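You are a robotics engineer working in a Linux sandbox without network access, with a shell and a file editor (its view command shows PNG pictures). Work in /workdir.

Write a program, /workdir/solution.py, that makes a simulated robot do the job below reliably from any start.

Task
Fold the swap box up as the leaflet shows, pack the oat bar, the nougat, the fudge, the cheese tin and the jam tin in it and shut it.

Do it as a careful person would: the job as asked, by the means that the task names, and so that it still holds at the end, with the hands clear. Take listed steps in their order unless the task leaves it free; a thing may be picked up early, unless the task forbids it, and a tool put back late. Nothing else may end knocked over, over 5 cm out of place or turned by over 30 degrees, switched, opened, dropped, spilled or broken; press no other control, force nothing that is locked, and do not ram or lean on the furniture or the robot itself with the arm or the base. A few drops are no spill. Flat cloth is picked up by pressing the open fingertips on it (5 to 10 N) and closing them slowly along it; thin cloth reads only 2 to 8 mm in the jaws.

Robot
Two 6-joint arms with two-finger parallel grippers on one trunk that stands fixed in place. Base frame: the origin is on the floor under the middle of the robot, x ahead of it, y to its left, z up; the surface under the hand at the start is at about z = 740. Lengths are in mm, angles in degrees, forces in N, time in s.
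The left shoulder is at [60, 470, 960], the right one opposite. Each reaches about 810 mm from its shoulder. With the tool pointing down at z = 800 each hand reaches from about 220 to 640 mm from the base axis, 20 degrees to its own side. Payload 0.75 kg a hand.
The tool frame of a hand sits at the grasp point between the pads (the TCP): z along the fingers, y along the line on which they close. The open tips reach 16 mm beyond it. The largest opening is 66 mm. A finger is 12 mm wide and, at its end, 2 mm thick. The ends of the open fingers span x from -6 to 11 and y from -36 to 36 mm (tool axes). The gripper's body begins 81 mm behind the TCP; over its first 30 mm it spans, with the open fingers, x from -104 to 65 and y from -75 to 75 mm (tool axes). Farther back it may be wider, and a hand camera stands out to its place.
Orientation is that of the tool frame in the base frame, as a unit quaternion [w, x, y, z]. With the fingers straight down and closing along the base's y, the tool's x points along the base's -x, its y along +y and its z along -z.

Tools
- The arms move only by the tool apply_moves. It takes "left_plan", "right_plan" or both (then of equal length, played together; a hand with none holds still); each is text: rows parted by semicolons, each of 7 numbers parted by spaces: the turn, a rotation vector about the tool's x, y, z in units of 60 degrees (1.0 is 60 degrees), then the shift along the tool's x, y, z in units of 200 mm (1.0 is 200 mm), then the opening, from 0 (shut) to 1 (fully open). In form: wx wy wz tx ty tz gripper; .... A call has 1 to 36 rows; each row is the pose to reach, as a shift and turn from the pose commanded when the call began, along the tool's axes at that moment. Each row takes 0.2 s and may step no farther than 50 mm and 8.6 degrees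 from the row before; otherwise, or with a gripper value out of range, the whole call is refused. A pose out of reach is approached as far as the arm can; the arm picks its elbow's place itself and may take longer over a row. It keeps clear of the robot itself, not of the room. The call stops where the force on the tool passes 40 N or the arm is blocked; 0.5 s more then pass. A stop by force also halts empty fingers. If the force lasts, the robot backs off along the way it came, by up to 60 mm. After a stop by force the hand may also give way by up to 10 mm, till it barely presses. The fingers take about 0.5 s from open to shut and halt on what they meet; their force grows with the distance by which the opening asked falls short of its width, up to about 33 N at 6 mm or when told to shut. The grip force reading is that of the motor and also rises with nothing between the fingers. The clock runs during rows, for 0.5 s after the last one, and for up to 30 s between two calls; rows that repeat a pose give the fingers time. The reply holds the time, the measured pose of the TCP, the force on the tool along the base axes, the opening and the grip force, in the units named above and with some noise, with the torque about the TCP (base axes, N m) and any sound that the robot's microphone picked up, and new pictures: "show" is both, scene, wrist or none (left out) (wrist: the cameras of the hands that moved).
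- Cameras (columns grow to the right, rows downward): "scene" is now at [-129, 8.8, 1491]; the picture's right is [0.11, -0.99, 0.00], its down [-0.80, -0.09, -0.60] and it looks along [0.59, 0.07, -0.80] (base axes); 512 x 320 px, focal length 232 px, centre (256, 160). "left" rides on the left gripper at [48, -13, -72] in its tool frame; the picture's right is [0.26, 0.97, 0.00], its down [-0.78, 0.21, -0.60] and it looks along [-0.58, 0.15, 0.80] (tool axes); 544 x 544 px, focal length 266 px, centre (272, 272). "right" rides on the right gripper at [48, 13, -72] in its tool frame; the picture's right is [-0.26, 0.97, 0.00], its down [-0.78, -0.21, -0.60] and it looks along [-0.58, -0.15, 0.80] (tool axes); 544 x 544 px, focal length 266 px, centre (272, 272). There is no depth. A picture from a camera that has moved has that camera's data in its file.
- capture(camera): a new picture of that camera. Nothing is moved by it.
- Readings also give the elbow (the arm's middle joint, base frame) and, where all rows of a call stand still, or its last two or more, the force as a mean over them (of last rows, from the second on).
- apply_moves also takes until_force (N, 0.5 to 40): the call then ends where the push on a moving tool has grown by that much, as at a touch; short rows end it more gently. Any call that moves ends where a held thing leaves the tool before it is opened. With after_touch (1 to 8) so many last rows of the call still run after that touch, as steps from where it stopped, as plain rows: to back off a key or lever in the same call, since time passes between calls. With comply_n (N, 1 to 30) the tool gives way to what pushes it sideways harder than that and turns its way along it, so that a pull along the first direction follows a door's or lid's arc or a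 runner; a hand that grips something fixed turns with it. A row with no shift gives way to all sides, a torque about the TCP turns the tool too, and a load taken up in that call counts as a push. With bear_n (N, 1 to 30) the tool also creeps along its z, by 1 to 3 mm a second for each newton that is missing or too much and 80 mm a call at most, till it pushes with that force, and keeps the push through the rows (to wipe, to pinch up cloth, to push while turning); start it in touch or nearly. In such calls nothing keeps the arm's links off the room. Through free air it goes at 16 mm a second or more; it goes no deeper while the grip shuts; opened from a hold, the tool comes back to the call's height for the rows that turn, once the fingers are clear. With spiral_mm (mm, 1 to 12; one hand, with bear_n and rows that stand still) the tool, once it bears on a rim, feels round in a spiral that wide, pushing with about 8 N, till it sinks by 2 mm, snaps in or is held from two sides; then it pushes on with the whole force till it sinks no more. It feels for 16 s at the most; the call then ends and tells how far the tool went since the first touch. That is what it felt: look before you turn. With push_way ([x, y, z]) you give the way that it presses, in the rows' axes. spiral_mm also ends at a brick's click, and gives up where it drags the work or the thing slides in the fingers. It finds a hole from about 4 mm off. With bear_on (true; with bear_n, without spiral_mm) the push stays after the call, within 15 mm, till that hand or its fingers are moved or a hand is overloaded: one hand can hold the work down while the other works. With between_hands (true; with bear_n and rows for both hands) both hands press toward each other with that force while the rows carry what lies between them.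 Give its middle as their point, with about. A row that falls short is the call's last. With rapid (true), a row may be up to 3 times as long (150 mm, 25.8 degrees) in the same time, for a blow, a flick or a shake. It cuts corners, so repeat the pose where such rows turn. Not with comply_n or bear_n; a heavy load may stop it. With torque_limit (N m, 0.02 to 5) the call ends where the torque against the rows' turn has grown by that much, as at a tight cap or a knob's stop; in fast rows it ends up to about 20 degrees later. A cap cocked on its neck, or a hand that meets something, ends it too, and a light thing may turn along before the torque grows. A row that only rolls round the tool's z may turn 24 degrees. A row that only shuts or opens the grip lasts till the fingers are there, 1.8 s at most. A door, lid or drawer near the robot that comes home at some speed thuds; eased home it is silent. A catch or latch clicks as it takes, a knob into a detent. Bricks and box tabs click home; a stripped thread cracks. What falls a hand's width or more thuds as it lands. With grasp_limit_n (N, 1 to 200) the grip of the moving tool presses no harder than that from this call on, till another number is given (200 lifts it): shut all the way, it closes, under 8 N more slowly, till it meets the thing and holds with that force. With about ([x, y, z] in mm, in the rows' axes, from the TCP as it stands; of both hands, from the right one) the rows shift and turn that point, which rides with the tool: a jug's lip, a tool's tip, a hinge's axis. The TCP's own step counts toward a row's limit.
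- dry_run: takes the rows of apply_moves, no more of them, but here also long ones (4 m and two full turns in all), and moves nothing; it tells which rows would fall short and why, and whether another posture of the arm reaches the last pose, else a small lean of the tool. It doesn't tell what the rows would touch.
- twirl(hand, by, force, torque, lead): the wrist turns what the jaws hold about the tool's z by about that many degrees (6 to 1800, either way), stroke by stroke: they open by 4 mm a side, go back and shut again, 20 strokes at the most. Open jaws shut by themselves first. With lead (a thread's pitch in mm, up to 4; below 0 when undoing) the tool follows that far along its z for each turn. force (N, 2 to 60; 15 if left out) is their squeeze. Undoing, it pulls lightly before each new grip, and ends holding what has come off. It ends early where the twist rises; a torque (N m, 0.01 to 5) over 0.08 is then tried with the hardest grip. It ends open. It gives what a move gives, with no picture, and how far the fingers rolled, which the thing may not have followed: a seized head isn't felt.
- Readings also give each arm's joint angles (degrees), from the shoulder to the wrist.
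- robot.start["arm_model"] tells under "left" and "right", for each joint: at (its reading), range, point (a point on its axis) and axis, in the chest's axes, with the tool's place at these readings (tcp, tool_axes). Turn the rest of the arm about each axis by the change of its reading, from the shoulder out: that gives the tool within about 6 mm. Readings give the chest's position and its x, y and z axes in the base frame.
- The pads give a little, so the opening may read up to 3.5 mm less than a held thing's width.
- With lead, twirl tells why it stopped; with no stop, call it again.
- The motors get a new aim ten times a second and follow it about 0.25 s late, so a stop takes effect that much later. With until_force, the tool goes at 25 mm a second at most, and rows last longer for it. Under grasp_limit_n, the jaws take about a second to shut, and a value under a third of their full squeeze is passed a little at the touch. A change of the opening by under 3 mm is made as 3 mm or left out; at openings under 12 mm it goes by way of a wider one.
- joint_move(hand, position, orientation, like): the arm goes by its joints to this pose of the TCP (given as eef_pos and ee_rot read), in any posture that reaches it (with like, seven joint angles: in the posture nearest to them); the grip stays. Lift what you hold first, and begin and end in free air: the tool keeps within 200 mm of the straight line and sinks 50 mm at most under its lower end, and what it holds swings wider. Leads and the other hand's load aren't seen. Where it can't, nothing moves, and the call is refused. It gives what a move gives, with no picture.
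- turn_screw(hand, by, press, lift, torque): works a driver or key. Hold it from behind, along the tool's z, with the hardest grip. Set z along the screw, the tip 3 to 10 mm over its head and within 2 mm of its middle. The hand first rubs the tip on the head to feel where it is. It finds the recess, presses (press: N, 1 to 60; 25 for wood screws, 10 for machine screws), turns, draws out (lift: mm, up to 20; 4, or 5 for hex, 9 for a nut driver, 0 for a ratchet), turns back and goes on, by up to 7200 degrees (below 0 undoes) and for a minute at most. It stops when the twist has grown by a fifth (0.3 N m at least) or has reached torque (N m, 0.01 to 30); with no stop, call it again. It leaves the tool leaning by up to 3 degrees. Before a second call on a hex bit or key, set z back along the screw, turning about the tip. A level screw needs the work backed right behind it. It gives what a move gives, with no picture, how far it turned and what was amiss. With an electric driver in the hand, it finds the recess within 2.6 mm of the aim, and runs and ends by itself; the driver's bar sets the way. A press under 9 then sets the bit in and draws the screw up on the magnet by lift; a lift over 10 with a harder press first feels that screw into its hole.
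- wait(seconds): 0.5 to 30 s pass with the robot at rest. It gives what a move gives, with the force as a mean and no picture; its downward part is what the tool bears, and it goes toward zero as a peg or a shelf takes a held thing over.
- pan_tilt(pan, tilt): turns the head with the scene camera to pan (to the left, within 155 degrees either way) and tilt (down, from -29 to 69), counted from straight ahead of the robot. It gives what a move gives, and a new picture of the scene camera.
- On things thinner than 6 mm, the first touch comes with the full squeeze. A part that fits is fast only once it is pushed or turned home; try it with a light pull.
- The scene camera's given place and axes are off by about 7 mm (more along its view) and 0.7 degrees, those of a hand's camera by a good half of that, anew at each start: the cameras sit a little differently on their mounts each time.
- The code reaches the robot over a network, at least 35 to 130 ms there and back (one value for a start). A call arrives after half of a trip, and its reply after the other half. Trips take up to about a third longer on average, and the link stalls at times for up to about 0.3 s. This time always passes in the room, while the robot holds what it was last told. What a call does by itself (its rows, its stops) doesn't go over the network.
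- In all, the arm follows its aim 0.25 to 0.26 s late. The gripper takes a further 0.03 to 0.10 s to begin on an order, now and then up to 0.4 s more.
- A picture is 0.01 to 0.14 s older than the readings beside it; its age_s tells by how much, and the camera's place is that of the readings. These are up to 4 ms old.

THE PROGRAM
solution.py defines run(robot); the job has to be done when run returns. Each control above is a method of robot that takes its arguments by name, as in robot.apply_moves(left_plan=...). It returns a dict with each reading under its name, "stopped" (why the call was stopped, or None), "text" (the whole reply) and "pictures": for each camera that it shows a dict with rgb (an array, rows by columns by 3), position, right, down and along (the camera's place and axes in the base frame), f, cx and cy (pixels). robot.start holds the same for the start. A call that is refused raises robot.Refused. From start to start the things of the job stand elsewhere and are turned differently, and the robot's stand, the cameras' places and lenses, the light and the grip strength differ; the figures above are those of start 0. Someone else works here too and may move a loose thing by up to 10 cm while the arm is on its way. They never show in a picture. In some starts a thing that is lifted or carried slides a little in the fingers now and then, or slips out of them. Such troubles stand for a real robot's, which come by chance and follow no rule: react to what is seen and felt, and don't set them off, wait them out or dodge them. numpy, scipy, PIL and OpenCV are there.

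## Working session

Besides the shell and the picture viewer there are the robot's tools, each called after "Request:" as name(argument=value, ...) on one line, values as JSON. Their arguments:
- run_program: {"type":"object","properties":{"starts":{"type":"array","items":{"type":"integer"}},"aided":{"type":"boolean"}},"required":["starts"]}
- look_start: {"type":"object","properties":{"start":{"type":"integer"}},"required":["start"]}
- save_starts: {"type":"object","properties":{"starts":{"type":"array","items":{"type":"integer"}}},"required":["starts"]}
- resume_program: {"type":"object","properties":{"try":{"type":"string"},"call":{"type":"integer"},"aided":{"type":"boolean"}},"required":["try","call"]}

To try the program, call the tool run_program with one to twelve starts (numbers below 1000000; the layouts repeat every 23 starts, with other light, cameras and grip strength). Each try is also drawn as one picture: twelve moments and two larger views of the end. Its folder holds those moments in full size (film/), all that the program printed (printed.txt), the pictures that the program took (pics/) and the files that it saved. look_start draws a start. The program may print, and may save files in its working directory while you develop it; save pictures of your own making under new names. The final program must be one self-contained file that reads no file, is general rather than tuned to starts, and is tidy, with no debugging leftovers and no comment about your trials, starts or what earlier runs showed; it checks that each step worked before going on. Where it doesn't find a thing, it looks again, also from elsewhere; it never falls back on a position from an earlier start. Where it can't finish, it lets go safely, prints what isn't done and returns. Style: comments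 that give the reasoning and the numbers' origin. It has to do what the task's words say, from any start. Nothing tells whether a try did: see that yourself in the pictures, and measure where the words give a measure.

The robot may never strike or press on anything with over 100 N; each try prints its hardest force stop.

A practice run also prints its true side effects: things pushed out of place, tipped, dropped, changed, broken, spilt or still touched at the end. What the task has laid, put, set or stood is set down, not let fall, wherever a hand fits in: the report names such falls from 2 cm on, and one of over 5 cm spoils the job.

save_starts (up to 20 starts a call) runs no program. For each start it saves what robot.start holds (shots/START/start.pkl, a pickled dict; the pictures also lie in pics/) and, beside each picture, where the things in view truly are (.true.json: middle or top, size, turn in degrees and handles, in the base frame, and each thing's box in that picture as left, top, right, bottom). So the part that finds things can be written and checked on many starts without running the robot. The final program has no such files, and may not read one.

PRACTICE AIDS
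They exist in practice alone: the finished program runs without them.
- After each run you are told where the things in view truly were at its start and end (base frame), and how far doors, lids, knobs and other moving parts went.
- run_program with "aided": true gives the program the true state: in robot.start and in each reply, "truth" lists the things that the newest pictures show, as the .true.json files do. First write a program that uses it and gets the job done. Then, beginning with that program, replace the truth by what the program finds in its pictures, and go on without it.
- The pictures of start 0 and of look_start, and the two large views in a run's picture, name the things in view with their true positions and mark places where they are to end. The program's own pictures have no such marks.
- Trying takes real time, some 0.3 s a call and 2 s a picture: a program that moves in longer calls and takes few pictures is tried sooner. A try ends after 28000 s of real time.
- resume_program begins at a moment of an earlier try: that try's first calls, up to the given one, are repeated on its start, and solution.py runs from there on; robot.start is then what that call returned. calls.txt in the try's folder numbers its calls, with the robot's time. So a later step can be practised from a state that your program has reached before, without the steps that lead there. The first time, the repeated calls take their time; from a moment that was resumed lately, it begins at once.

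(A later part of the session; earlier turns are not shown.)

```bash
cd /workdir && cat job.py
```

```text
from arm import *
import model,geo,eye,os
sin=lambda a:np.sin(np.radians(a)); cos=lambda a:np.cos(np.radians(a))
def leanb(tilt,az,roll=0):
    """tool whose fingers lean by tilt toward azimuth az; roll 0: jaws level, big camera ahead"""
    r=rot(Z,az)[:,0]
    return frame(r*sin(tilt)-Z*cos(tilt),np.cross(Z,r))@rot(Z,roll)
class Job:
    def __init__(s,robot):
        s.fresh=set(); s.b=Bot(robot); s.L,s.R=s.b.L,s.b.R; s.m=s.b.mem; s.fake=hasattr(type(robot),'fake'); s.ang=s.m.setdefault('ang',{k:0 for k in model.PANELS})
        s.O,s.B=s.m.get('pose') or boxpose(s.b.last); s.true=s.m.setdefault('true',dict(s.ang))
    def W(s,u,v,z=0): return s.O+s.B@np.array([u,v,z],float)
    def D(s,u,v,z=0): return s.B@np.array([u,v,z],float)
    def loc(s,p): return s.B.T@(p-s.O)
    yaw=property(lambda s:np.degrees(np.arctan2(s.B[1,0],s.B[0,0])))
    x=property(lambda s:np.r_[s.O[:2],s.yaw,[s.ang[k] for k in eye.HINGES]])
    def take(s,x): s.O,s.B=s.m['pose']=np.r_[x[:2],740],rot(Z,x[2]); s.ang.update(zip(eye.HINGES,x[3:]))
    def shot(s,name):
        r=s.b.snap(name); a={'left':s.L,'right':s.R}.get(name); s.truth()
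        return name,r['pictures'][name],a and a.q,a is not None and a.load[2]<-1
    def views(s,shots): return [eye.View(n,p,q,s.m,l) for n,p,q,l in shots]
    def truth(s):
        for k in model.PANELS:
            a=hinge(s.b.last,k)
            if a==a: s.true[k]=a; s.fresh.add(k)
        for t in s.b.last['truth']:
            if t['name']=='swap box': s.true['tilt']=t['tilt']; O,B=boxpose(s.b.last); s.m['tpose']=np.r_[O[:2],np.degrees(np.arctan2(B[1,0],B[0,0]))]
    def keep(s,tag,**d):
        os.makedirs('looks',exist_ok=True)
        pickle.dump(dict(d,calib=s.m['calib'],tan=s.m['tan'],true=dict(s.true),fresh=set(s.fresh),tpose=s.m.get('tpose'),gauge=s.m.get('gauge'),truth=s.b.last['truth']),open(f'looks/{s.b.n:04d}_{tag}.pkl','wb'))
    def calibrate(s):
        POSES={'left':[(430,70,210,35,-130,140),(280,40,140,25,60,80),(320,250,160,35,150,-170),(340,220,160,40,-70,-80),(490,-20,140,40,-50,90),(390,190,150,35,80,-110),(300,140,160,35,170,-20),(310,30,170,35,-30,-150)],
         'right':[(390,-110,170,30,-60,100),(280,120,140,40,10,140),(520,-90,220,25,60,-80),(310,160,160,40,90,-60),(420,-110,210,40,0,-110),(300,-100,140,35,170,110),(370,-110,130,35,90,130),(380,-100,120,35,180,-80)]}
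        d=np.array([410,20,740])-s.b.r.start['pictures']['scene']['position']
        s.b.call('pan_tilt',pan=np.degrees(np.arctan2(d[1],d[0])),tilt=min(69,np.degrees(np.arctan2(-d[2],np.hypot(*d[:2]))))); shots=[]
        s.park(s.R)
        for a in (s.L,s.R):
            for x,y,z,*lean in POSES[a.h]:
                a.jump(np.array([x,y,740.+z]),leanb(*lean),66); a.go(STAY)
                if not s.fake: shots.append(s.shot(a.h))
            s.park(a)
        if s.fake: return
        shots.insert(0,s.shot('scene')); s.keep('cal',shots=shots); V=s.views(shots); s.take(eye.calibrate(V))
        for a in (s.L,s.R): a.want=(a.p,a.R,a.want[2])
        s.m['gauge']=s.x[:3]-s.m['tpose']
        log('cal',s.x[:3],s.m['tpose'],[f'{v.met}/{v.seen}' for v in V],*s.m['calib'].values(),[round(float(g),2) for _,g in s.m['tan'].values()]); s.b.save()
    def viewpoint(s,a,target,height,R):
        d=R@unit([-.2,0,1]); return target+d*height/d[2]-R@campos(a.h),R,66
    def look(s,tag,a=None,v=0,u=0,height=340,lean=(12,0,0),**unsure):
        if a: s.reach(a,s.viewpoint(a,s.W(u,v),height,leanb(*lean))); a.go(STAY)
        if s.fake: return
        s.fresh=set(); shots=[s.shot(n) for n in ['scene']+[b.h for b in (s.L,s.R) if b is a or np.linalg.norm(b.p-s.O)<250]]
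        s.keep(tag,shots=shots,x=s.x,unsure=unsure); s.ang.update({k:s.true[k] for k in eye.HINGES if k in s.fresh}); V=s.views(shots)
        x=s.x; x[:3]=s.m['tpose']+s.m['gauge']; x,sp=eye.fit(V,x,np.r_[8,8,3,np.zeros(14)]); s.take(x)
        s.rep(f"look {tag} d{x[:3]-s.m['tpose']-s.m['gauge']} "+' '.join(f'{v.met}/{v.seen}' for v in V))
    def expect(s,**a): s.ang.update(a)
    def see(s,snap=None):
        if snap: s.look('see')
    def rep(s,tag,a=None,keys=None):
        o=''
        if s.fake: return
        s.truth()
        if a: o=f"e{np.round(s.B.T@(a.p-a.want[0])).astype(int)} F{np.round(s.B.T@a.F).astype(int)} w{a.w:.0f}"
        old=s.m.get('shown',{}); ch=' '.join(f'{k}={v:.0f}' for k,v in s.true.items() if abs(v-old.get(k,0))>1.5 or keys and k in keys); s.m['shown']={k:v if abs(v-old.get(k,0))>1.5 else old.get(k,0) for k,v in s.true.items()}
        log(f"#{s.b.n} {tag} {o} box {s.m['tpose'].round().astype(int)} {ch}")
    clear=property(lambda s:125 if s.ang['bw']<10 else 215)
    def rise(s,a,z=None):
        z=z or (s.clear if a is s.L else 125)
        if a.load[2]<-1: a.go((a.p,None,None),*[STAY]*3,load=0); a.by(Z*22,step=8); a.sync()
        if a.want[0][2]<740+z-5: a.go((np.r_[a.want[0][:2],740+z],None,None),load=0)
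    def reach(s,a,pose,z=None):
        z=z or (s.clear if a is s.L else 125); p,R,w=pose; top=np.r_[p[:2],max(p[2],740+z)]; s.rise(a,z); q=ik(a.h,top,R)
        if q is None: raise Fail('unreachable')
        if a.other.load[2]>-1 and a.gap([(top,R,w),pose])<100: s.park(a.other)
        a.jump(top,R,w); a.go(pose)
    def park(s,a): s.rise(a); a.jump(*{'left':([370,330,930 if s.ang.get('lid',0)<10 else 1060],DOWN),'right':([370,-220,900],DOWN)}[a.h])
    def recover(s):
        for a in sorted((s.L,s.R),key=lambda a:-a.p[2]):
            for attempt in range(3):
                try:
                    if a.p[2]<850 and (a is s.L or a.w>3 or a.tip()[2]>752): a.go((None,None,max(a.w,30))); a.by(-a.R[:,2]*25,step=8); s.rise(a)
                    break
                except Fail: pass
    def hold(s,a,u,v,tilt,az,roll,force=17,z=14,tol=12):
        R=leanb(tilt,az,roll)
        if np.linalg.norm(a.tip()-s.W(u,v,5))>tol+2 or np.abs(a.R-R).max()>.15:
            s.reach(a,at(s.W(u,v,z),R)); a.land(8 if z<20 else 16)
            for attempt in range(3):
                e=(s.W(u,v)-a.tip())*[1,1,0]
                if np.linalg.norm(e)<tol: break
                a.by(Z*5,load=0); a.by(e); a.land()
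        if force: a.bear(force,bear_on=True)
    def shift(s,a,to):
        """slide the box with the holding hand"""
        for attempt in range(2):
            d=np.r_[to,740]-s.O
            if np.linalg.norm(d)<7: break
            goal=a.p+d; a.by(d,load=unit(d)*4-Z*11,step=8); s.rep(f'dragged {s.B.T@(goal-a.p)}',a)
            a.go(load=-Z*8); s.O=s.O+d; s.look('shifted')
        s.rise(a)
    def place(s,*to,tol=10):
        for attempt in range(4):
            if abs(s.yaw-2)>5 and s.ang['fw']<20: s.hold(s.R,0,-58,40,90,-70,force=8); s.turn(2)
            elif np.linalg.norm(s.O[:2]-to)>tol: s.rise(s.R); s.hold(s.L,0,50,25,-60,0,force=0); s.shift(s.L,to)
            else: break
    def turn(s,yaw1=0):
        """the right hand is the pivot, the left swings the lid"""
        s.hold(s.L,0,170,15,-40,0,force=0)
        for attempt in range(4):
            d=yaw1-s.yaw
            if abs(d)<2.5: break
            d+=np.sign(d)*2
            c=s.R.tip(); p=s.L.want[0]; t=s.L.tip(); n=int(abs(d)/1.5)+1
            s.L.go(*[(p+(rot(Z,d*k/n)-np.eye(3))@((t-c)*[1,1,0]),None,None) for k in range(1,n+1)],load=unit(np.cross(Z,t-c))*np.sign(d)*4-Z*11); s.rep('swung',s.L)
            s.B=rot(Z,d)@s.B; s.O=s.O+(rot(Z,d)-np.eye(3))@((s.O-c)*[1,1,0])
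            s.look('turned')
        s.rise(s.L); s.R.go((s.R.p,None,None))
    def crease(s,H,e0,h,n,f,lean,goal=163,tilt=0,wide=(66,55,40,30),firm=1,length=49):
        G=H.other; n,T0,tip=s.finger(H,h,n,f,lean); low=5*sin(lean)
        T=lambda d,z,a,w=wide[0]:T0(d,z,a+tilt,w)
        def arc(t,r,w=wide[0]): return T(r*cos(t)+1.5*sin(t),low+1.5+r*sin(t)-1.5*cos(t),0,w)
        s.reach(H,T(length+6,12,11)); H.land(3); z=tip()[1]
        G.bear(18,side=n*3,settle=2,bear_on=True)
        c=min(12,length*sin(e0)); H.go(T(length*cos(e0)-c*sin(tilt),z+length*sin(e0)-c+1,11),STAY,STAY,load=-n*7*firm,step=2 if e0<25 else 5); s.rep(f'met {tip()}',H)
        H.go(*[T(length*cos(e)-c*sin(tilt),z+length*sin(e)-np.interp(e,(30,65),(c,14)),np.interp(e,(40,75),(11,0))) for e in np.arange(min(e0,60)+3,66,4)],load=(-n*7+Z*2)*firm); s.rep(f'up {tip()}',H)
        H.go(*[arc(t,r+length-49,w) for t,r,w in zip((75,90,110),(35,35,37),wide) if t<goal+5],step=8,load=-n*5*firm); s.rep(f'upright {tip()}',H)
        if goal>120: H.go(*[arc(t,length-9,wide[3]) for t in np.linspace(120,goal-13,4)],step=8,load=(-n*4-Z*10)*firm)
        for n_,t in ((16,goal-11),(21,goal-3),(25,goal)) if goal>155 else ():
            H.bear(n_,(np.r_[arc(t,42,wide[3])[0][:2],H.want[0][2]],None,None),step=3,settle=6); d,z,_=tip(); got=np.degrees(np.arctan2(z-low-1.5,d))+2; s.rep(f'press {tip()} {got:.0f}',H)
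            if s.fake or got>goal-3 or got<0: break
        if goal>155: H.bear(10,settle=4)
        elif goal>120: H.drive(arc(goal,length-11,wide[3]),step=6,most=10); s.rep(f'over {tip()}',H)
        H.go(*[arc(t,length-11,wide[3]) for t in np.linspace(goal,goal*.43,6)],T(30+tilt*1.5,65,0,wide[3]),step=15,load=0); H.sync()
        G.bear(17,(G.p,None,None),settle=2,bear_on=True)
    def ear(s,H,su,sv,goal=162,r=30,z=25):
        name={-1:'L',1:'R'}[su]+{-1:'f',1:'b'}[sv]+'e'; k=su*sv
        def P(e,side=87,w=0,up=0): return at(s.W(su*(101.5+35/np.tan(np.radians(side))-r*sin(e)),sv*(88+r*cos(e)),z+up),frame(-Z,s.D(k*cos(max(e,-20)),sin(max(e,-20)))),w)
        e0=s.ang.get(name,0); s0=s.ang.get(name[0]+'s',88)
        s.reach(H,P(e0,s0,36,35))
        H.go(P(e0,s0,36),P(e0,s0),STAY,STAY,step=12,limit=200)
        es=np.linspace(e0,goal,int((goal-e0)/6.5))[1:]
        H.go(*[P(e,up=3) for e in es if e<45],turn=8.2,load=Z*2); s.rep('earmid',H)
        H.go(*[P(e) for e in es if e>=45],turn=8.2,load=0); s.rep('earmax',H)
        H.go(*[P(e) for e in np.linspace(goal,92,10)[1:]],P(90,w=24),STAY,P(90,w=24,up=35),P(90,w=24,up=70),turn=8.2)
        if s.fake: s.ang[name]=85
        s.rep(name)
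    def T(s,d,z,w=0,a=25,f=-1,u=0): return at(s.W(u,-91.5-d,z),frame(s.D(0,sin(a),-cos(a)),s.D(0,1)),w,f)
    def P(s,fw,S,r,off=2.5,wt=None):
        wt=(S-fw)*.12 if wt is None else wt
        return np.array([49*cos(fw)+7*cos(fw+wt)+r*cos(S)+off*sin(S),1.5+49*sin(fw)+7*sin(fw+wt)+r*sin(S)-off*cos(S)])
    def raise_front(s):
        H=s.R; T=s.T; e0=s.ang['fw']
        s.reach(H,T(112,14,50,42)); H.land(3); z=s.loc(H.tip(-1))[2] if not s.fake else 0; s.rep(f'table{z:.1f}',H)
        H.go(T(112,z+1,50,42),T(96,z+1,50,42),T(90,z+6,50,42),load=s.D(0,2),step=5); s.rep('under',H)
        H.go(*[T(r*cos(e),r*sin(e),50,a) for e,r,a in ((15,86,42),(30,78,42),(45,62,42),(60,46,42),(72,42,42),(82,42,42))],step=8); s.rep('raised',H)
        H.go(T(35,30,50,42),T(95,30,50,42),T(130,60,50,42),load=0,step=15); H.sync()
    def lock(s):
        H=s.R; T,P=s.T,s.P; f0=s.ang['fw']; S0=f0+s.ang['wt']+s.ang['iw']
        def two(p,q): return T(*p,np.hypot(*(p-q)),np.degrees(np.arctan2(q[1]-p[1],p[0]-q[0])))
        wt0=s.ang['wt']
        B=lambda fw,wt,S:T(*P(fw,S,32,2.5,wt),20+fw/3,35,1)
        s.reach(H,T(*P(f0,S0,32,10,wt0)+[30,0],20,35,1)); H.go(B(f0,wt0,S0),B(max(f0,55),max(wt0,8),max(S0,71)),B(75,max(wt0,8),max(S0,91)),B(90,max(wt0,14),max(S0,116)),step=8,load=s.D(0,3)); s.rep('up',H)
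        for dA,zA,wt,S,r in ((14,44,45,148,32),(7,36,75,179,32),(5,26,97,215,33),(5,18,97,245,36)):
            H.drive(two(np.array([dA,zA]),P(90,S,r,wt=wt)),step=5,load=s.D(0,sin(S),cos(S))*6,most=14); s.rep(f'roll{S}',H)
        H.go(s.wall(12,0,-81,29),s.wall(5,0,-81,29),step=6,load=0); H.land(); H.bear(3); z=s.loc(H.tip())[2]+1
        H.go(s.wall(z,-6,-84),STAY,STAY,STAY,load=0,limit=200); s.rep('squeezed',H); clicks=s.b.last['text'].count('click')
        for a in (6,-10,6,-10,10,-12,0):
            if clicks>=2: H.go(s.wall(z,0,-87)); break
            H.go(s.wall(z,a,-87),turn=4); clicks+=s.b.last['text'].count('click'); s.rep(f'rock{a} {clicks}',H)
        H.go((None,None,30),STAY,STAY,s.wall(66,0,-87,30)); s.m['clicks']=clicks
        if clicks>=2 or s.fake: H.go(s.wall(64,0,-86),STAY,s.wall(56,0,-86)); H.land(8); s.rep('on top',H); H.bear(20,settle=8); s.rep('seated',H); s.rise(H)
    def lidframe(s,bw=None,lid=None):
        bw=s.ang.get('bw',0) if bw is None else bw; lid=s.ang.get('lid',0) if lid is None else lid; S=bw+lid
        return s.W(0,91.5+49.2*cos(bw),1.5+49.2*sin(bw)),s.D(0,cos(S),sin(S)),s.D(0,-sin(S),cos(S))
    def wall(s,z,a=0,v=-88,w=0,u=0): return at(s.W(u,v,z),frame(s.D(0,sin(a),-cos(a)),s.D(0,1)),w)
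    def fork(s,p,e,w=66,f=-1):
        """left hand at elevation e; finger f (-1: the one behind the lid) at p"""
        return at(p,frame(-s.D(0,cos(e),sin(e)),s.D(0,sin(e),-cos(e))),w,-f)
    def grip_wall(s,u=0):
        s.rise(s.L); s.reach(s.R,s.wall(20,w=28,u=u)); s.R.go(s.wall(20,u=u),STAY,STAY,limit=200); s.rep('gripped',s.R)
    def free_wall(s): s.R.go(load=0); s.R.go((None,None,26),STAY,STAY); s.rise(s.R)
    def carry(s,x,y,yaw=0):
        for attempt in range(3):
            if np.linalg.norm(s.O[:2]-(x,y))<10 and abs(s.yaw-yaw)<4: break
            s.grip_wall(); s.take(np.r_[x,y,yaw,s.x[3:]]); s.R.go(s.wall(21),step=10,turn=2); s.rep('carried',s.R); s.free_wall(); s.look('carried',s.L,v=60)
    def back(s,top=100,uL=-40,uR=40):
        L,R=s.L,s.R; s.park(L); s.grip_wall(uR)
        def tipped(a):
            p,M,w=s.wall(20,u=uR); Q=rot(s.D(1,0),a); c=s.W(0,-93,0); return c+Q@(p-c),Q@M,0
        L.go((np.r_[L.want[0][:2],1060],None,None)); R.go(*[tipped(a) for a in (5,10,15,20)]); s.rep('tipped',R)
        p=s.W(uL,300,98); s.reach(L,s.fork(p+s.D(0,cos(35),sin(35))*60,35),z=250); L.go(s.fork(p,35)); s.rep('forked',L)
        R.go(*[tipped(a) for a in (15,10,5,0,-3)],load=-Z*8); s.rep('untipped',R)
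        def P(S):
            h,t,n=s.lidframe(min(S,90),max(S-90,0)); return s.fork(h+t*183-n*2+s.D(uL,0),min(S+8,85))
        L.go(*[P(S) for S in np.arange(30,top+1,5)]); s.b.snap('scene'); s.rep('raised',L)
        L.go(*[P(S) for S in np.arange(top,24,-8)]); p=L.want; L.go((p[0]+s.D(0,8,-12),None,None),(p[0]+s.D(0,75,15),None,None))
        R.go(tipped(0),load=0); s.ang.update(bw=26,lid=0); s.free_wall()
    def flip(s,H,poses):
        """jaws are symmetric: the half turn that keeps the last joint farthest from its ends"""
        def worst(M):
            q=ik(H.h,poses[0][0],poses[0][1]@M); m=0
            for p,R,w in poses: q=near(H.h,p,R@M,q); m=max(m,abs(q[5]))
            low=min((P[10:,2]-r[10:]).min() for P,r in [geo.spheres(H.h,p,R@M,w/66) for p,R,w in poses])-740
            deck=min((np.hypot(np.maximum(P[:,0]-175,0),np.maximum(P[:,2]-833,0))-r).min() for P,r in [geo.spheres(H.h,p,R@M,w/66) for p,R,w in poses])
            return max(m-160,15-deck,-H.gap([(p,R@M,w) for p,R,w in poses]),50-low)
        return min((np.eye(3),rot(Z,180)),key=worst)
    def squeeze(s,H,name,h,t,U,n,r=25,depth=28,e0=60,lean=12,off=0,out=0):
        """h: top end of the hinge, t: along it toward the hand, U: where the panel points when flat, n: where it points at 90"""
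        M=np.eye(3)
        def Q(A,B,a=-depth,w=None,k=1,du=0,dn=off):
            A,B=[h+t*a+U*(p[0]+du)+n*(p[1]+dn) for p in (A,B)]
            return at((A+B)/2,frame(n*sin(lean*k)-t*cos(lean*k),B-A)@M,min(66,np.linalg.norm(B-A)) if w is None else w)
        on=lambda e:(r*cos(e)+3*sin(e),r*sin(e)-3*cos(e))
        first=(-10,-32),(on(e0)[0]+20,r-7); last=(-r,-3),(-r,15)
        M=s.flip(H,[Q(*first,du=out),Q(*last)])
        s.reach(H,Q(*first,45,66,du=out,dn=0)); H.go(Q(*first,w=66,du=out,dn=0),Q(*first,w=66,dn=0),step=15); s.rep('in',H)
        H.go(Q((-14,-5),(on(e0)[0]+18,r-3)),step=6,turn=5); s.rep('caught',H)
        H.drive(Q((-20,-5),on(92)),Q((-r,-3),on(125),k=.5),step=6,turn=5,tol=5,most=8); s.rep('pushed',H)
        H.go(Q((-r,-3),on(145),w=0,k=0),Q(*last,w=0,k=0),STAY,STAY,STAY,load=0,limit=200); s.rep('squeezed',H)
        H.go(Q(*last,w=30,k=0),Q((0,-30),(0,36),dn=0,k=0),Q((out,-30),(out,36),dn=0,k=0),Q((out,-30),(out,36),55,dn=0,k=0),step=15)
        s.ang[name]=92
        s.rep(name)
    def earsq(s,H,su,sv):
        s.squeeze(H,{-1:'L',1:'R'}[su]+{-1:'f',1:'b'}[sv]+'e',s.W(su*101.5,sv*88,48),Z,s.D(0,sv),s.D(-su,0),r=34,e0=72,lean=0)
    def wing(s,su,goal=125):
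        H=s.L; name={-1:'Lw',1:'Rw'}[su]; h,t,n=s.lidframe(); U=s.D(su,0); h=h+U*96; M=np.eye(3)
        def P(e,w=0,a=152,r=26): return at(h+t*a+(U*cos(e)+n*sin(e))*r,frame(-t,U*sin(e)-n*cos(e))@M,w)
        e0=s.ang[name]
        if e0>45: return s.squeeze(H,name,h+t*170,t,U,n,off=10,out=24,lean=3)
        M=s.flip(H,[P(e) for e in np.linspace(e0,goal,5)])
        s.reach(H,P(e0,66,215)); H.go(P(e0,66),P(e0),STAY,STAY,step=15,limit=200); s.rep('pinched',H)
        H.go(*[P(e) for e in np.linspace(e0,goal,18)[1:]],turn=8.2); s.rep('twist',H)
        H.go(*[P(e) for e in np.linspace(goal,70,8)[1:]],P(70,30),STAY,P(70,30,235),turn=8.2); s.ang[name]=65
    def flap(s,goal=115):
        H=s.L; b0,l0=s.ang.get('bw',0),s.ang.get('lid',0)
        def P(e,bw,lid,w=0,r=14):
            h,t,n=s.lidframe(bw,lid); return s.fork(h+t*172.3+(t*cos(e)+n*sin(e))*r,bw+lid+e,w,0)
        e0=s.ang.get('flap',0)
        s.reach(H,P(e0,b0,l0,66,70)); H.go(P(e0,b0,l0,66),P(e0,b0,l0),STAY,STAY,step=15,limit=200)
        path=[P(e0+(goal-e0)*k,b0+(24-b0)*k,l0+(3-l0)*k) for k in np.linspace(0,1,17)]
        H.go(*path[1:],turn=8.2); s.rep('flapmax',H)
        H.go(P(85,25,2),P(58,26,0),P(58,26,0,40),STAY,P(58,26,0,40,75),turn=8.2)
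        s.ang.update(flap=55)
    def pack(s,name,u,v,width,lean,force):
        H=s.R; s.b.snap('scene')
        t=[t for t in s.b.last['truth'] if t['name']==name][0]; c=np.array(t['centre'],float)+np.r_[s.m.get('gauge',[0,0])[:2],0]
        az=90 if 'tin' in name else (t['yaw'])%180
        R=leanb(lean,az); p=np.r_[c[:2],744.]+R[:,2]*[1,1,0]*4
        s.reach(H,at(p+Z*30,R,min(66,width+24)),z=100); H.go(at(p,R,min(66,width+24)),step=12)
        H.go((None,None,0),limit=force); w=H.w; s.rep(f'grip{name}',H)
        R=leanb(lean,90+s.yaw); q=s.W(u,v,7)+R[:,2]*[1,1,0]*6
        H.by(Z*75); back=s.D(0,-12*(v>0)); H.go(at(q+back+Z*70,R),at(q+back+Z*10,R),at(q+Z*6,R),step=20); s.rep('over',H)
        H.land(3); s.rep('down',H)
        H.go((None,None,min(66,w+8)),STAY,load=0); H.by(Z*70,step=15); H.sync(); s.b.snap('scene')
        for t in s.b.last['truth']:
            if t['name']==name: log(name,s.loc(np.array(t['centre'])),t['yaw'])
    def close(s):
        L,R=s.L,s.R; b0,l0=s.ang['bw'],s.ang['lid']
        def snap(tag,a):
            shots=[s.shot(n) for n in ('scene','right')]
            if not s.fake: s.keep('close',shots=shots,x=s.x,unsure={})
            s.rep(tag,a)
        s.park(L); s.grip_wall()
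        def U(bw,lid,e,a,gap=3):
            h,t,n=s.lidframe(bw,lid); return at(h+t*a-n*gap,leanb(90-e,s.yaw-90))
        p=U(b0,l0,22,152,12); s.reach(L,(p[0]+s.D(0,55,15),*p[1:])); L.go(p); R.go(load=-Z*4); s.rep('behind',L)
        L.go(*[U(b0+(90-b0)*k,l0+(8-l0)*k,22+4*k,152-12*k) for k in np.linspace(0,1,10)],U(90,18,28,140),step=12); snap('bw up',L)
        R.go(s.T(2,20,32,0),STAY,*[s.T(2+a/60,20+a*.3,32,a) for a in (15,30,45,55)],load=0); snap('backstop',R)
        L.go(*[U(90,l,26+l/4,a) for l,a in ((28,138),(40,132),(50,120),(60,105))],step=10); snap('lowered',L)
        R.by(s.D(0,-70,10)); L.go(U(90,66,42,100),step=5); snap('R out',L)
        def J(S,f=None,lean=30,gap=3.5,a=28,b=28):
            h,t,n=s.lidframe(90,S-90); C=h+t*172.3; A=C-t*a-n*gap
            if f is None: return at(A,frame(s.D(0,sin(lean),-cos(lean)),s.D(0,1)))
            B=C+(t*cos(f)+n*sin(f))*b+(t*sin(f)-n*cos(f))*3.5; d=A-B
            return at((A+B)/2,frame(np.cross(d,s.D(1,0)),d),np.linalg.norm(d))
        R.go(at(s.W(0,-150,160),J(156)[1]),J(156,gap=35),J(161),step=20); snap('R on lid',R)
        L.go(U(90,66,42,100,gap=50),at(s.W(0,135,110),L.want[1])); s.rep('L off',R)
        Rl=leanb(10,-90+s.yaw,180)
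        L.jump(*at(s.W(0,135,110),Rl,66)); L.go(at(s.W(0,125,12),Rl,66),at(s.W(0,100,12),Rl,66),step=15); L.land(8); L.go(load=s.D(0,-5,-18)); snap('L stop',L)
        R.go(J(161,lean=10),J(161,20),J(161,50),step=8,turn=5); s.rep('R jaws',R)
        R.drive(*[J(161,f) for f in (65,80,95,112)],step=5,turn=5,load=s.D(0,8),most=20); snap('flap in',R)
        R.go(J(166,112),J(171,112),step=4); snap('down',R)
        R.go(J(171,90),J(172,55),J(173,30),step=5,turn=5,load=0); snap('B out',R)
        R.go(J(176,10),J(179,0),step=5); R.land(12); snap('pressed',R)
        R.bear(20); s.rep('pressed20',R)
        s.rise(R); s.rise(L); s.ang.update(bw=90,lid=90,flap=90); s.look('shut',L); s.b.call('wait',seconds=30); snap('later',R)
    def finger(s,H,h,n,f,lean):
        """poses of the open hand's outer finger beside the hinge through h"""
        n=s.D(*n); t=np.cross(n,Z); h=s.W(*h); t=t*np.sign(t@(h-[60,470*SIDE[H.h],0]))
        R=frame(t*sin(lean)-Z*cos(lean),n*f)
        def T(d,z,tilt=8,w=66,along=0): return at(h+n*d+Z*z+t*along,rot(np.cross(Z,n),tilt)@R,w,f)
        def tip(): p=H.tip(f)-h; return np.array([p@n,p[2],p@t])
        return n,T,tip
    def edge(s,H,name,h,n,length,f,N,lean,top=33,tilt=8,w=66,lift=0):
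        G=H.other; n,T0,tip=s.finger(H,h,n,f,lean); T=lambda d,z,along=0:T0(d,z,tilt,w,along)
        s.reach(H,T(length+6,12)); H.land(3); a=tip()
        G.bear(18,side=n*3,settle=3,bear_on=True)
        H.bear(5,T(length-1,a[1]),side=-n*8,step=1.5,settle=4); d,z,t=b=tip()
        H.go(*[T(d,z+k,along=t) for k in (0,0,0,.3,.6,.9,1.2,1.5,2,2.5,3)],load=-n*8)
        if N>9: G.bear(18,side=n*(N-5),settle=3,bear_on=True)
        H.go(*[STAY]*4,load=-n*N+Z*min(0,lift)); d,_,t=c=tip(); g=G.tip(); got=0
        for lo,hi in ((5,top*.55),(top*.6,top*.8),(top*.85,top)):
            H.go(*[T(d-length+length*cos(e),z+length*sin(e),along=t) for e in np.linspace(lo,hi,int((hi-lo)*length/90)+2)],load=-n*N+Z*(lift+(310/length-N*sin(hi*.9))/cos(hi*.9)))
            e=tip(); r=np.hypot(e[0]-d+length-(G.tip()-g)@n,e[1]-z); s.rep(f'{name} N{N} '+(f'{a} {b} {c} ' if lo==5 else '')+f'{e} r{r:.0f}',H)
            if r<length-9: break
            got=np.degrees(np.arcsin(min(1,(e[1]-z)/length)))
        G.bear(17,side=n*3,settle=1,bear_on=True)
        H.go(T(length+8,tip()[1]+4),load=0,step=4); H.go(T(length+8,50)); H.sync()
        G.bear(17,(G.p,None,None),settle=2,bear_on=True)
        if s.fake: got=top
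        return got
```

```bash
cd /workdir && cat solution.py && cat arm.py
```

```text
import sys,os; sys.path.insert(0,'/workdir')
from job import *
def run(robot):
    j=Job(robot); L,R=j.L,j.R; A=j.ang
    H2=(L,5,15,30,-92,-50); H3=(R,0,45,32,75,0); LR={-1:'L',1:'R'}
    def side(su):
        k=LR[su]+'s'
        for i in range(5):
            if A[k]>70: break
            j.place(*{-1:(412,128),1:(362,132)}[su]); j.hold(R,-8*su,-58,40,90,70*su); j.look('pre',L)
            if A[k]<4:
                got=j.edge(L,k,(su*101.5,-15),(su,0),49,-su,13+i,{-1:0,1:20}[su],lift={-1:2,1:4}[su]); A[k]=9; j.look('lifted',L,**{k:(0,30)})
                if A[k]<4: continue
            j.crease(L,A[k],(su*101.5,35),(su,0),-su,{-1:0,1:12}[su]); j.expect(**{k:87,k[0]+'fe':-37,k[0]+'be':-37}); j.look('side',L,**{k:(0,100),k[0]+'fe':(-60,10),k[0]+'be':(-60,10)})
        else: raise Fail('lift')
    def ear(su,sv):
        k=LR[su]+{-1:'f',1:'b'}[sv]+'e'
        for i in range(5):
            if A[k]>=83: break
            j.place(*{-1:(412,128),1:(338,160)}[su])
            j.hold(R,*{(1,1):(0,-58,40,90,-70),(-1,1):(8,-58,40,90,-70),(-1,-1):(58,-137,37,88,167),(1,-1):(-63,-137,30,96,114)}[su,sv]); j.look('pre')
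            if A[k]<50: j.ear(L,su,sv); A[k]=72
            else: j.earsq(L,su,sv); A[k]=90
            j.look('ear',L,**{k:(-50,110)})
        else: raise Fail('ear')
    def lookf(): j.look('front',R,v=-130,lean=(25,90,0),height=260,fw=(0,95),iw=(0,100),wt=(0,100))
    def front():
        for i in range(7):
            if A['fw']>28: break
            j.place(338,155,tol=18); j.rise(R); j.hold(*H2); j.look('pre')
            if A['fw']<3: j.edge(R,'fw',(0,-91.5),(0,-1),101.5,-1,8+i,0,top=34); A['fw']=6
            else: j.raise_front(); A['fw']=38
            lookf()
        else: raise Fail('front')
    def lock():
        for i in range(3):
            j.place(335,100); j.hold(*H2); j.look('pre'); j.lock(); j.expect(fw=90,wt=90,iw=90); lookf()
            if A['fw']>80: break
        else: raise Fail('lock')
    def lookb(**k): j.look('lid',L,v=190,height=420,lean=(15,-20,0),bw=(0,50),**k)
    def back():
        for i in range(3):
            if A['bw']>18: break
            j.carry(400,50); j.back(); lookb()
        else: raise Fail('back')
    def wing(su):
        k=LR[su]+'w'
        for i in range(5):
            if A[k]>=85: break
            j.hold(*H3,force=20); lookb(); j.wing(su); lookb(**{k:(0,110)})
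        else: raise Fail('wing')
    def flap():
        for i in range(3):
            if A['flap']>35: break
            j.hold(*H3,force=20); j.flap(); lookb(flap=(0,90))
        else: raise Fail('flap')
    def pack():
        j.rise(R); j.carry(335,55); j.park(L); j.park(R)
        for a in [('oat bar',-54,35,34,22,5),('nougat',52,36,32,30,5),('fudge',0,44,40,27,5),('cheese tin',-45,-44,52,0,10),('jam tin',45,-45,52,12,10)]: j.pack(*a)
        j.park(R); lookb()
    steps=[j.calibrate,lambda:side(1),lambda:side(-1),lambda:ear(-1,1),lambda:ear(-1,-1),lambda:ear(1,1),lambda:ear(1,-1),front,lock,back,lambda:wing(1),lambda:wing(-1),flap,pack,j.close]
    try:
      for k,f in enumerate(steps,1):
        if j.m.get('done',0)>=k: continue
        for attempt in range(4):
            try: f(); break
            except Fail as e:
                print('FAIL',k,e,'@',j.b.n); log('FAIL',k,e)
                if attempt==3 or k>=14 or str(e)!='stopped': return
                j.recover(); j.look('recovered',L)
        j.m['done']=k; j.b.save(); log('==',k,'@',j.b.n)
    finally: j.b.dump(); print({k:round(v) for k,v in j.true.items() if abs(v)>2})
from lib import *
import copy,geo,re
Z=np.array([0,0,1.])
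LAG_UP=np.array([-.13,.25,-.04,-.23,-.24,-.23]); LAG_DN=np.array([.12,1.68,.92,.23,.27,.25])
KP=np.array([60,400,400,90,150,60.])
class Fail(Exception): pass
def log(*a):
    if __import__('os').getcwd()=='/tmp/fk': return print(*a)
    with open('log.txt','a') as f: print(*a,file=f)
def lag(q,d,press=0):
    re=np.sin(np.radians(q[1]+OFF))*1.02; rw=np.sin(np.radians(q[1]+q[2]))
    up=LAG_UP.copy(); dn=LAG_DN.copy(); up[1]=.2+.1*re; dn[1]=.07+1.35*re+1.13*rw; dn[2]=.07+.9*rw
    dn[1:3]=up[1:3]+(dn-up)[1:3]*np.clip(1-press/22,0,1)
    return (up+dn)/2+(up-dn)/2*d
def near(h,p,R,q0):
    best=None
    for f in (False,True):
        q=ik(h,p,R,f)
        if q is None: raise Fail(f'unreachable {h} {p}')
        q[[3,5]]+=360*np.round((q0[[3,5]]-q[[3,5]])/360)
        if best is None or np.abs(q-q0).sum()<np.abs(best-q0).sum(): best=q
    return best
def at(tip,R,w=0,f=0): return np.array(tip,float)-R@np.array([0,f*w/2,16.]),R,w
def between(a,b,step,turn):
    rv=Rot.from_matrix(a[1].T@b[1]).as_rotvec()
    n=max(1,int(np.ceil(max(np.linalg.norm(b[0]-a[0])/step,np.degrees(np.linalg.norm(rv))/turn))))
    return [(a[0]+(b[0]-a[0])*k/n,a[1]@Rot.from_rotvec(rv*k/n).as_matrix(),a[2]+(b[2]-a[2])*k/n if n>1 and b[2]>0 else b[2]) for k in range(1,n+1)]
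STAY=(None,None,None)
class Arm:
    def __init__(s,bot,h): s.b=bot; s.h=h; s.limit=200; s.reset(); s.way=np.zeros(6)
    def reset(s): s.want=(s.p,s.R,min(66,s.w)); s.cmd=(*s.read,min(66,s.w)); s.load=np.zeros(3)
    read=property(lambda s:(np.array(s.b.last[s.h+'_eef_pos'],float),q2R(s.b.last[s.h+'_ee_rot'])))
    dq=property(lambda s:s.b.mem['calib'][s.h][:6])
    base=property(lambda s:s.b.mem['calib'][s.h][6:9])
    p=property(lambda s:fk(s.h,s.q+s.dq)[0]+s.base)
    R=property(lambda s:fk(s.h,s.q+s.dq)[1])
    def joints(s,p,R,q0): return near(s.h,p-s.base,R,q0+s.dq)-s.dq
    F=property(lambda s:np.array(s.b.last[s.h+'_force'],float))
    w=property(lambda s:s.b.last[s.h+'_grip_width'])
    def tip(s,f=0): return s.p+s.R@[0,f*s.w/2,16]
    @property
    def q(s):
        j=s.b.last[s.h+'_joint angles']; k=-SIDE[s.h]
        return near(s.h,*s.read,np.array([k*j[0],j[1],j[3],k*j[4],j[5],k*j[6]]))
    def go(s,*poses,step=30,turn=7,load=None,limit=None,**kw):
        path=[s.want]
        for pose in poses or [STAY]:
            path+=between(path[-1],[o if n is None else n for o,n in zip(path[-1],pose)],step,turn)
        load=s.load if load is None else np.array(load,float)+np.zeros(3)
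        ramp=3 if np.abs(load-s.load).max()>3 else 1
        path=path[1:]+[path[-1]]*(ramp+1-len(path))
        if s.gap(path)<min(0,s.gap([s.want])-2): raise Fail('hands')
        q0=s.joints(*s.want[:2],s.q); cmds=[s.cmd]; lim=None; way=s.way
        for i,(p,R,w) in enumerate(path):
            q=s.joints(p,R,q0); way=np.clip(way+(q-q0)/.15,-1,1); q0=q
            F=s.load+(load-s.load)*min(1,(i+1)/ramp)
            aim=lambda F:q-lag(q,way,-F[2])+np.degrees(fk(s.h,q,True)[:3].T@F/KP)
            qc=aim(F); pc,Rc=fk(s.h,qc); dz=0
            if 'bear_n' in kw: dz=pc[2]-fk(s.h,aim(np.r_[F[:2],s.load[2]]))[0][2]
            if qc[1]>67 or qc[2]<13 or abs(qc[5])>170 or abs(qc[3])>170 or qc[4]>121: lim=qc
            cmds+=between(cmds[-1],(pc-Z*dz,Rc,w),48,8.4)
        if lim is not None: log('WARN LIMIT',s.b.n,s.h,lim)
        s.want=path[-1]; s.load=load; s.way=way
        if limit: kw['grasp_limit_n']=s.limit=limit
        cmds=cmds[1:]
        while cmds:
            p0,R0,_=s.cmd; part=cmds[:36]; s.cmd=part[-1]
            if 'bear_n' in kw: kw['push_way']=list(R0.T@-Z)
            kw[s.h+'_plan']=';'.join(' '.join('%.5f'%v for v in [*np.degrees(Rot.from_matrix(R0.T@R).as_rotvec())/60,*R0.T@(p-p0)/200,np.clip(w/66,0,1)]) for p,R,w in part)
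            k=s.b.call('apply_moves',**kw) or len(part); s.cmd=part[k-1]; cmds=cmds[k:]
            if s.b.last['stopped']:
                o=s.other; held=-o.load[2]; s.cmd=(*s.read,s.cmd[2]); cmds=between(s.cmd,part[k-1],20,5)+cmds; o.reset()
                if held>1: o.bear(held,settle=3,bear_on=True)
        if 'bear_n' in kw: s.cmd=(s.cmd[0]+Z*dz,*s.cmd[1:]); s.sync()
        s.b.save()
    other=property(lambda s:s.b.R if s is s.b.L else s.b.L)
    def gap(s,path):
        o=s.other; O=geo.spheres(o.h,o.p,o.R,o.w/66)
        return min(geo.gap(geo.spheres(s.h,p,R,w/66),O) for p,R,w in path)
    def sync(s):
        d=Z*(s.p[2]-s.want[0][2]); s.want=(s.want[0]+d,*s.want[1:]); s.cmd=(s.cmd[0]+d,*s.cmd[1:])
    def bear(s,n,*poses,side=0,settle=6,**kw):
        s.go(*poses,*[STAY]*settle,load=np.array(side)-Z*n,bear_n=n,**kw)
    def land(s,n=4):
        for i in range(5):
            z=s.p[2]; s.bear(n,settle=9 if i==0 else 4)
            if abs(s.p[2]-z)<.3: return
    def drive(s,*poses,tol=4,most=25,**kw):
        """go, then lean on what resists till the tool is there"""
        s.go(*poses,**kw)
        for i in range(3):
            e=s.want[0]-s.p
            if np.linalg.norm(e)<tol: break
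            J=fk(s.h,s.q,True)[:3]; F=s.load+.7*np.linalg.solve(J/KP@J.T,e/1000)
            s.go(load=F*min(1,most/np.linalg.norm(F)))
    def by(s,d,**kw): s.go((s.want[0]+d,None,None),**kw)
    def jump(s,p,R,w=None):
        q1=ik(s.h,p,R); q0=near(s.h,*s.want[:2],s.q)
        if q1 is None: raise Fail('unreachable')
        n=int(np.abs(q1-q0).max()/15)+1; low=min(p[2],s.want[0][2]); way=[fk(s.h,q0+(q1-q0)*k/n) for k in range(1,n+1)]
        s.go(*[(np.r_[a[:2],max(a[2],low)],b,w) for a,b in way],step=45,turn=8,load=0)
        s.cmd=(s.cmd[0]+s.p-s.want[0],*s.cmd[1:])
class Bot:
    def __init__(s,robot):
        s.n=0; s.carrying=False; s.r=robot; s.last=robot.start; s.hist={}; s.mem={'calib':{'scene':np.zeros(6),'left':np.zeros(15),'right':np.zeros(15)},'tan':{}}; s.L=Arm(s,'left'); s.R=Arm(s,'right')
        if robot.start['t']>0:
            rs=open('/workdir/resume.txt').read().split(); st=pickle.load(open(rs[0]+'/state.pkl','rb'))
            k=min(st,key=lambda k:abs(st[k]['t']-robot.start['t'])); s.n=k
            for a in (s.L,s.R): a.want,a.cmd,a.way,a.load=st[k][a.h]
            s.hist={i:v for i,v in st.items() if i<=k}; s.mem=copy.deepcopy(st[k]['mem'])
            if rs[1:]: s.mem['done']=float(rs[1])
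    def call(s,name,**kw):
        s.last=getattr(s.r,name)(**kw); s.n+=1
        if extra(s.last): log('  !',s.n,extra(s.last)[:150])
        m=re.search(r'row (\d+):.*?short by ([\d.]+) mm and ([\d.]+) deg',s.last['text'])
        if m and not s.last['stopped'] and float(m[2])<3 and float(m[3])<7: return int(m[1])
        if s.last['stopped'] and 'held thing left' in s.last['text'] and not s.carrying: return int(re.search(r'stopped in row (\d+)',s.last['text'])[1])
        if s.last['stopped'] or 'out of reach' in s.last['text']:
            s.L.reset(); s.R.reset(); s.save(); raise Fail('stopped')
    def save(s):
        s.hist[s.n]=copy.deepcopy({'t':s.last['t'],'mem':s.mem,'read':{k:v for k,v in s.last.items() if k not in('pictures','text')},**{a.h:(a.want,a.cmd,a.way,a.load) for a in(s.L,s.R)}})
    def dump(s): pickle.dump(s.hist,open('state.pkl','wb'))
    def snap(s,*cams):
        for c in cams: r=s.r.capture(camera=c)
        if 'truth' in r: s.last['truth']=r['truth']
        return r
```

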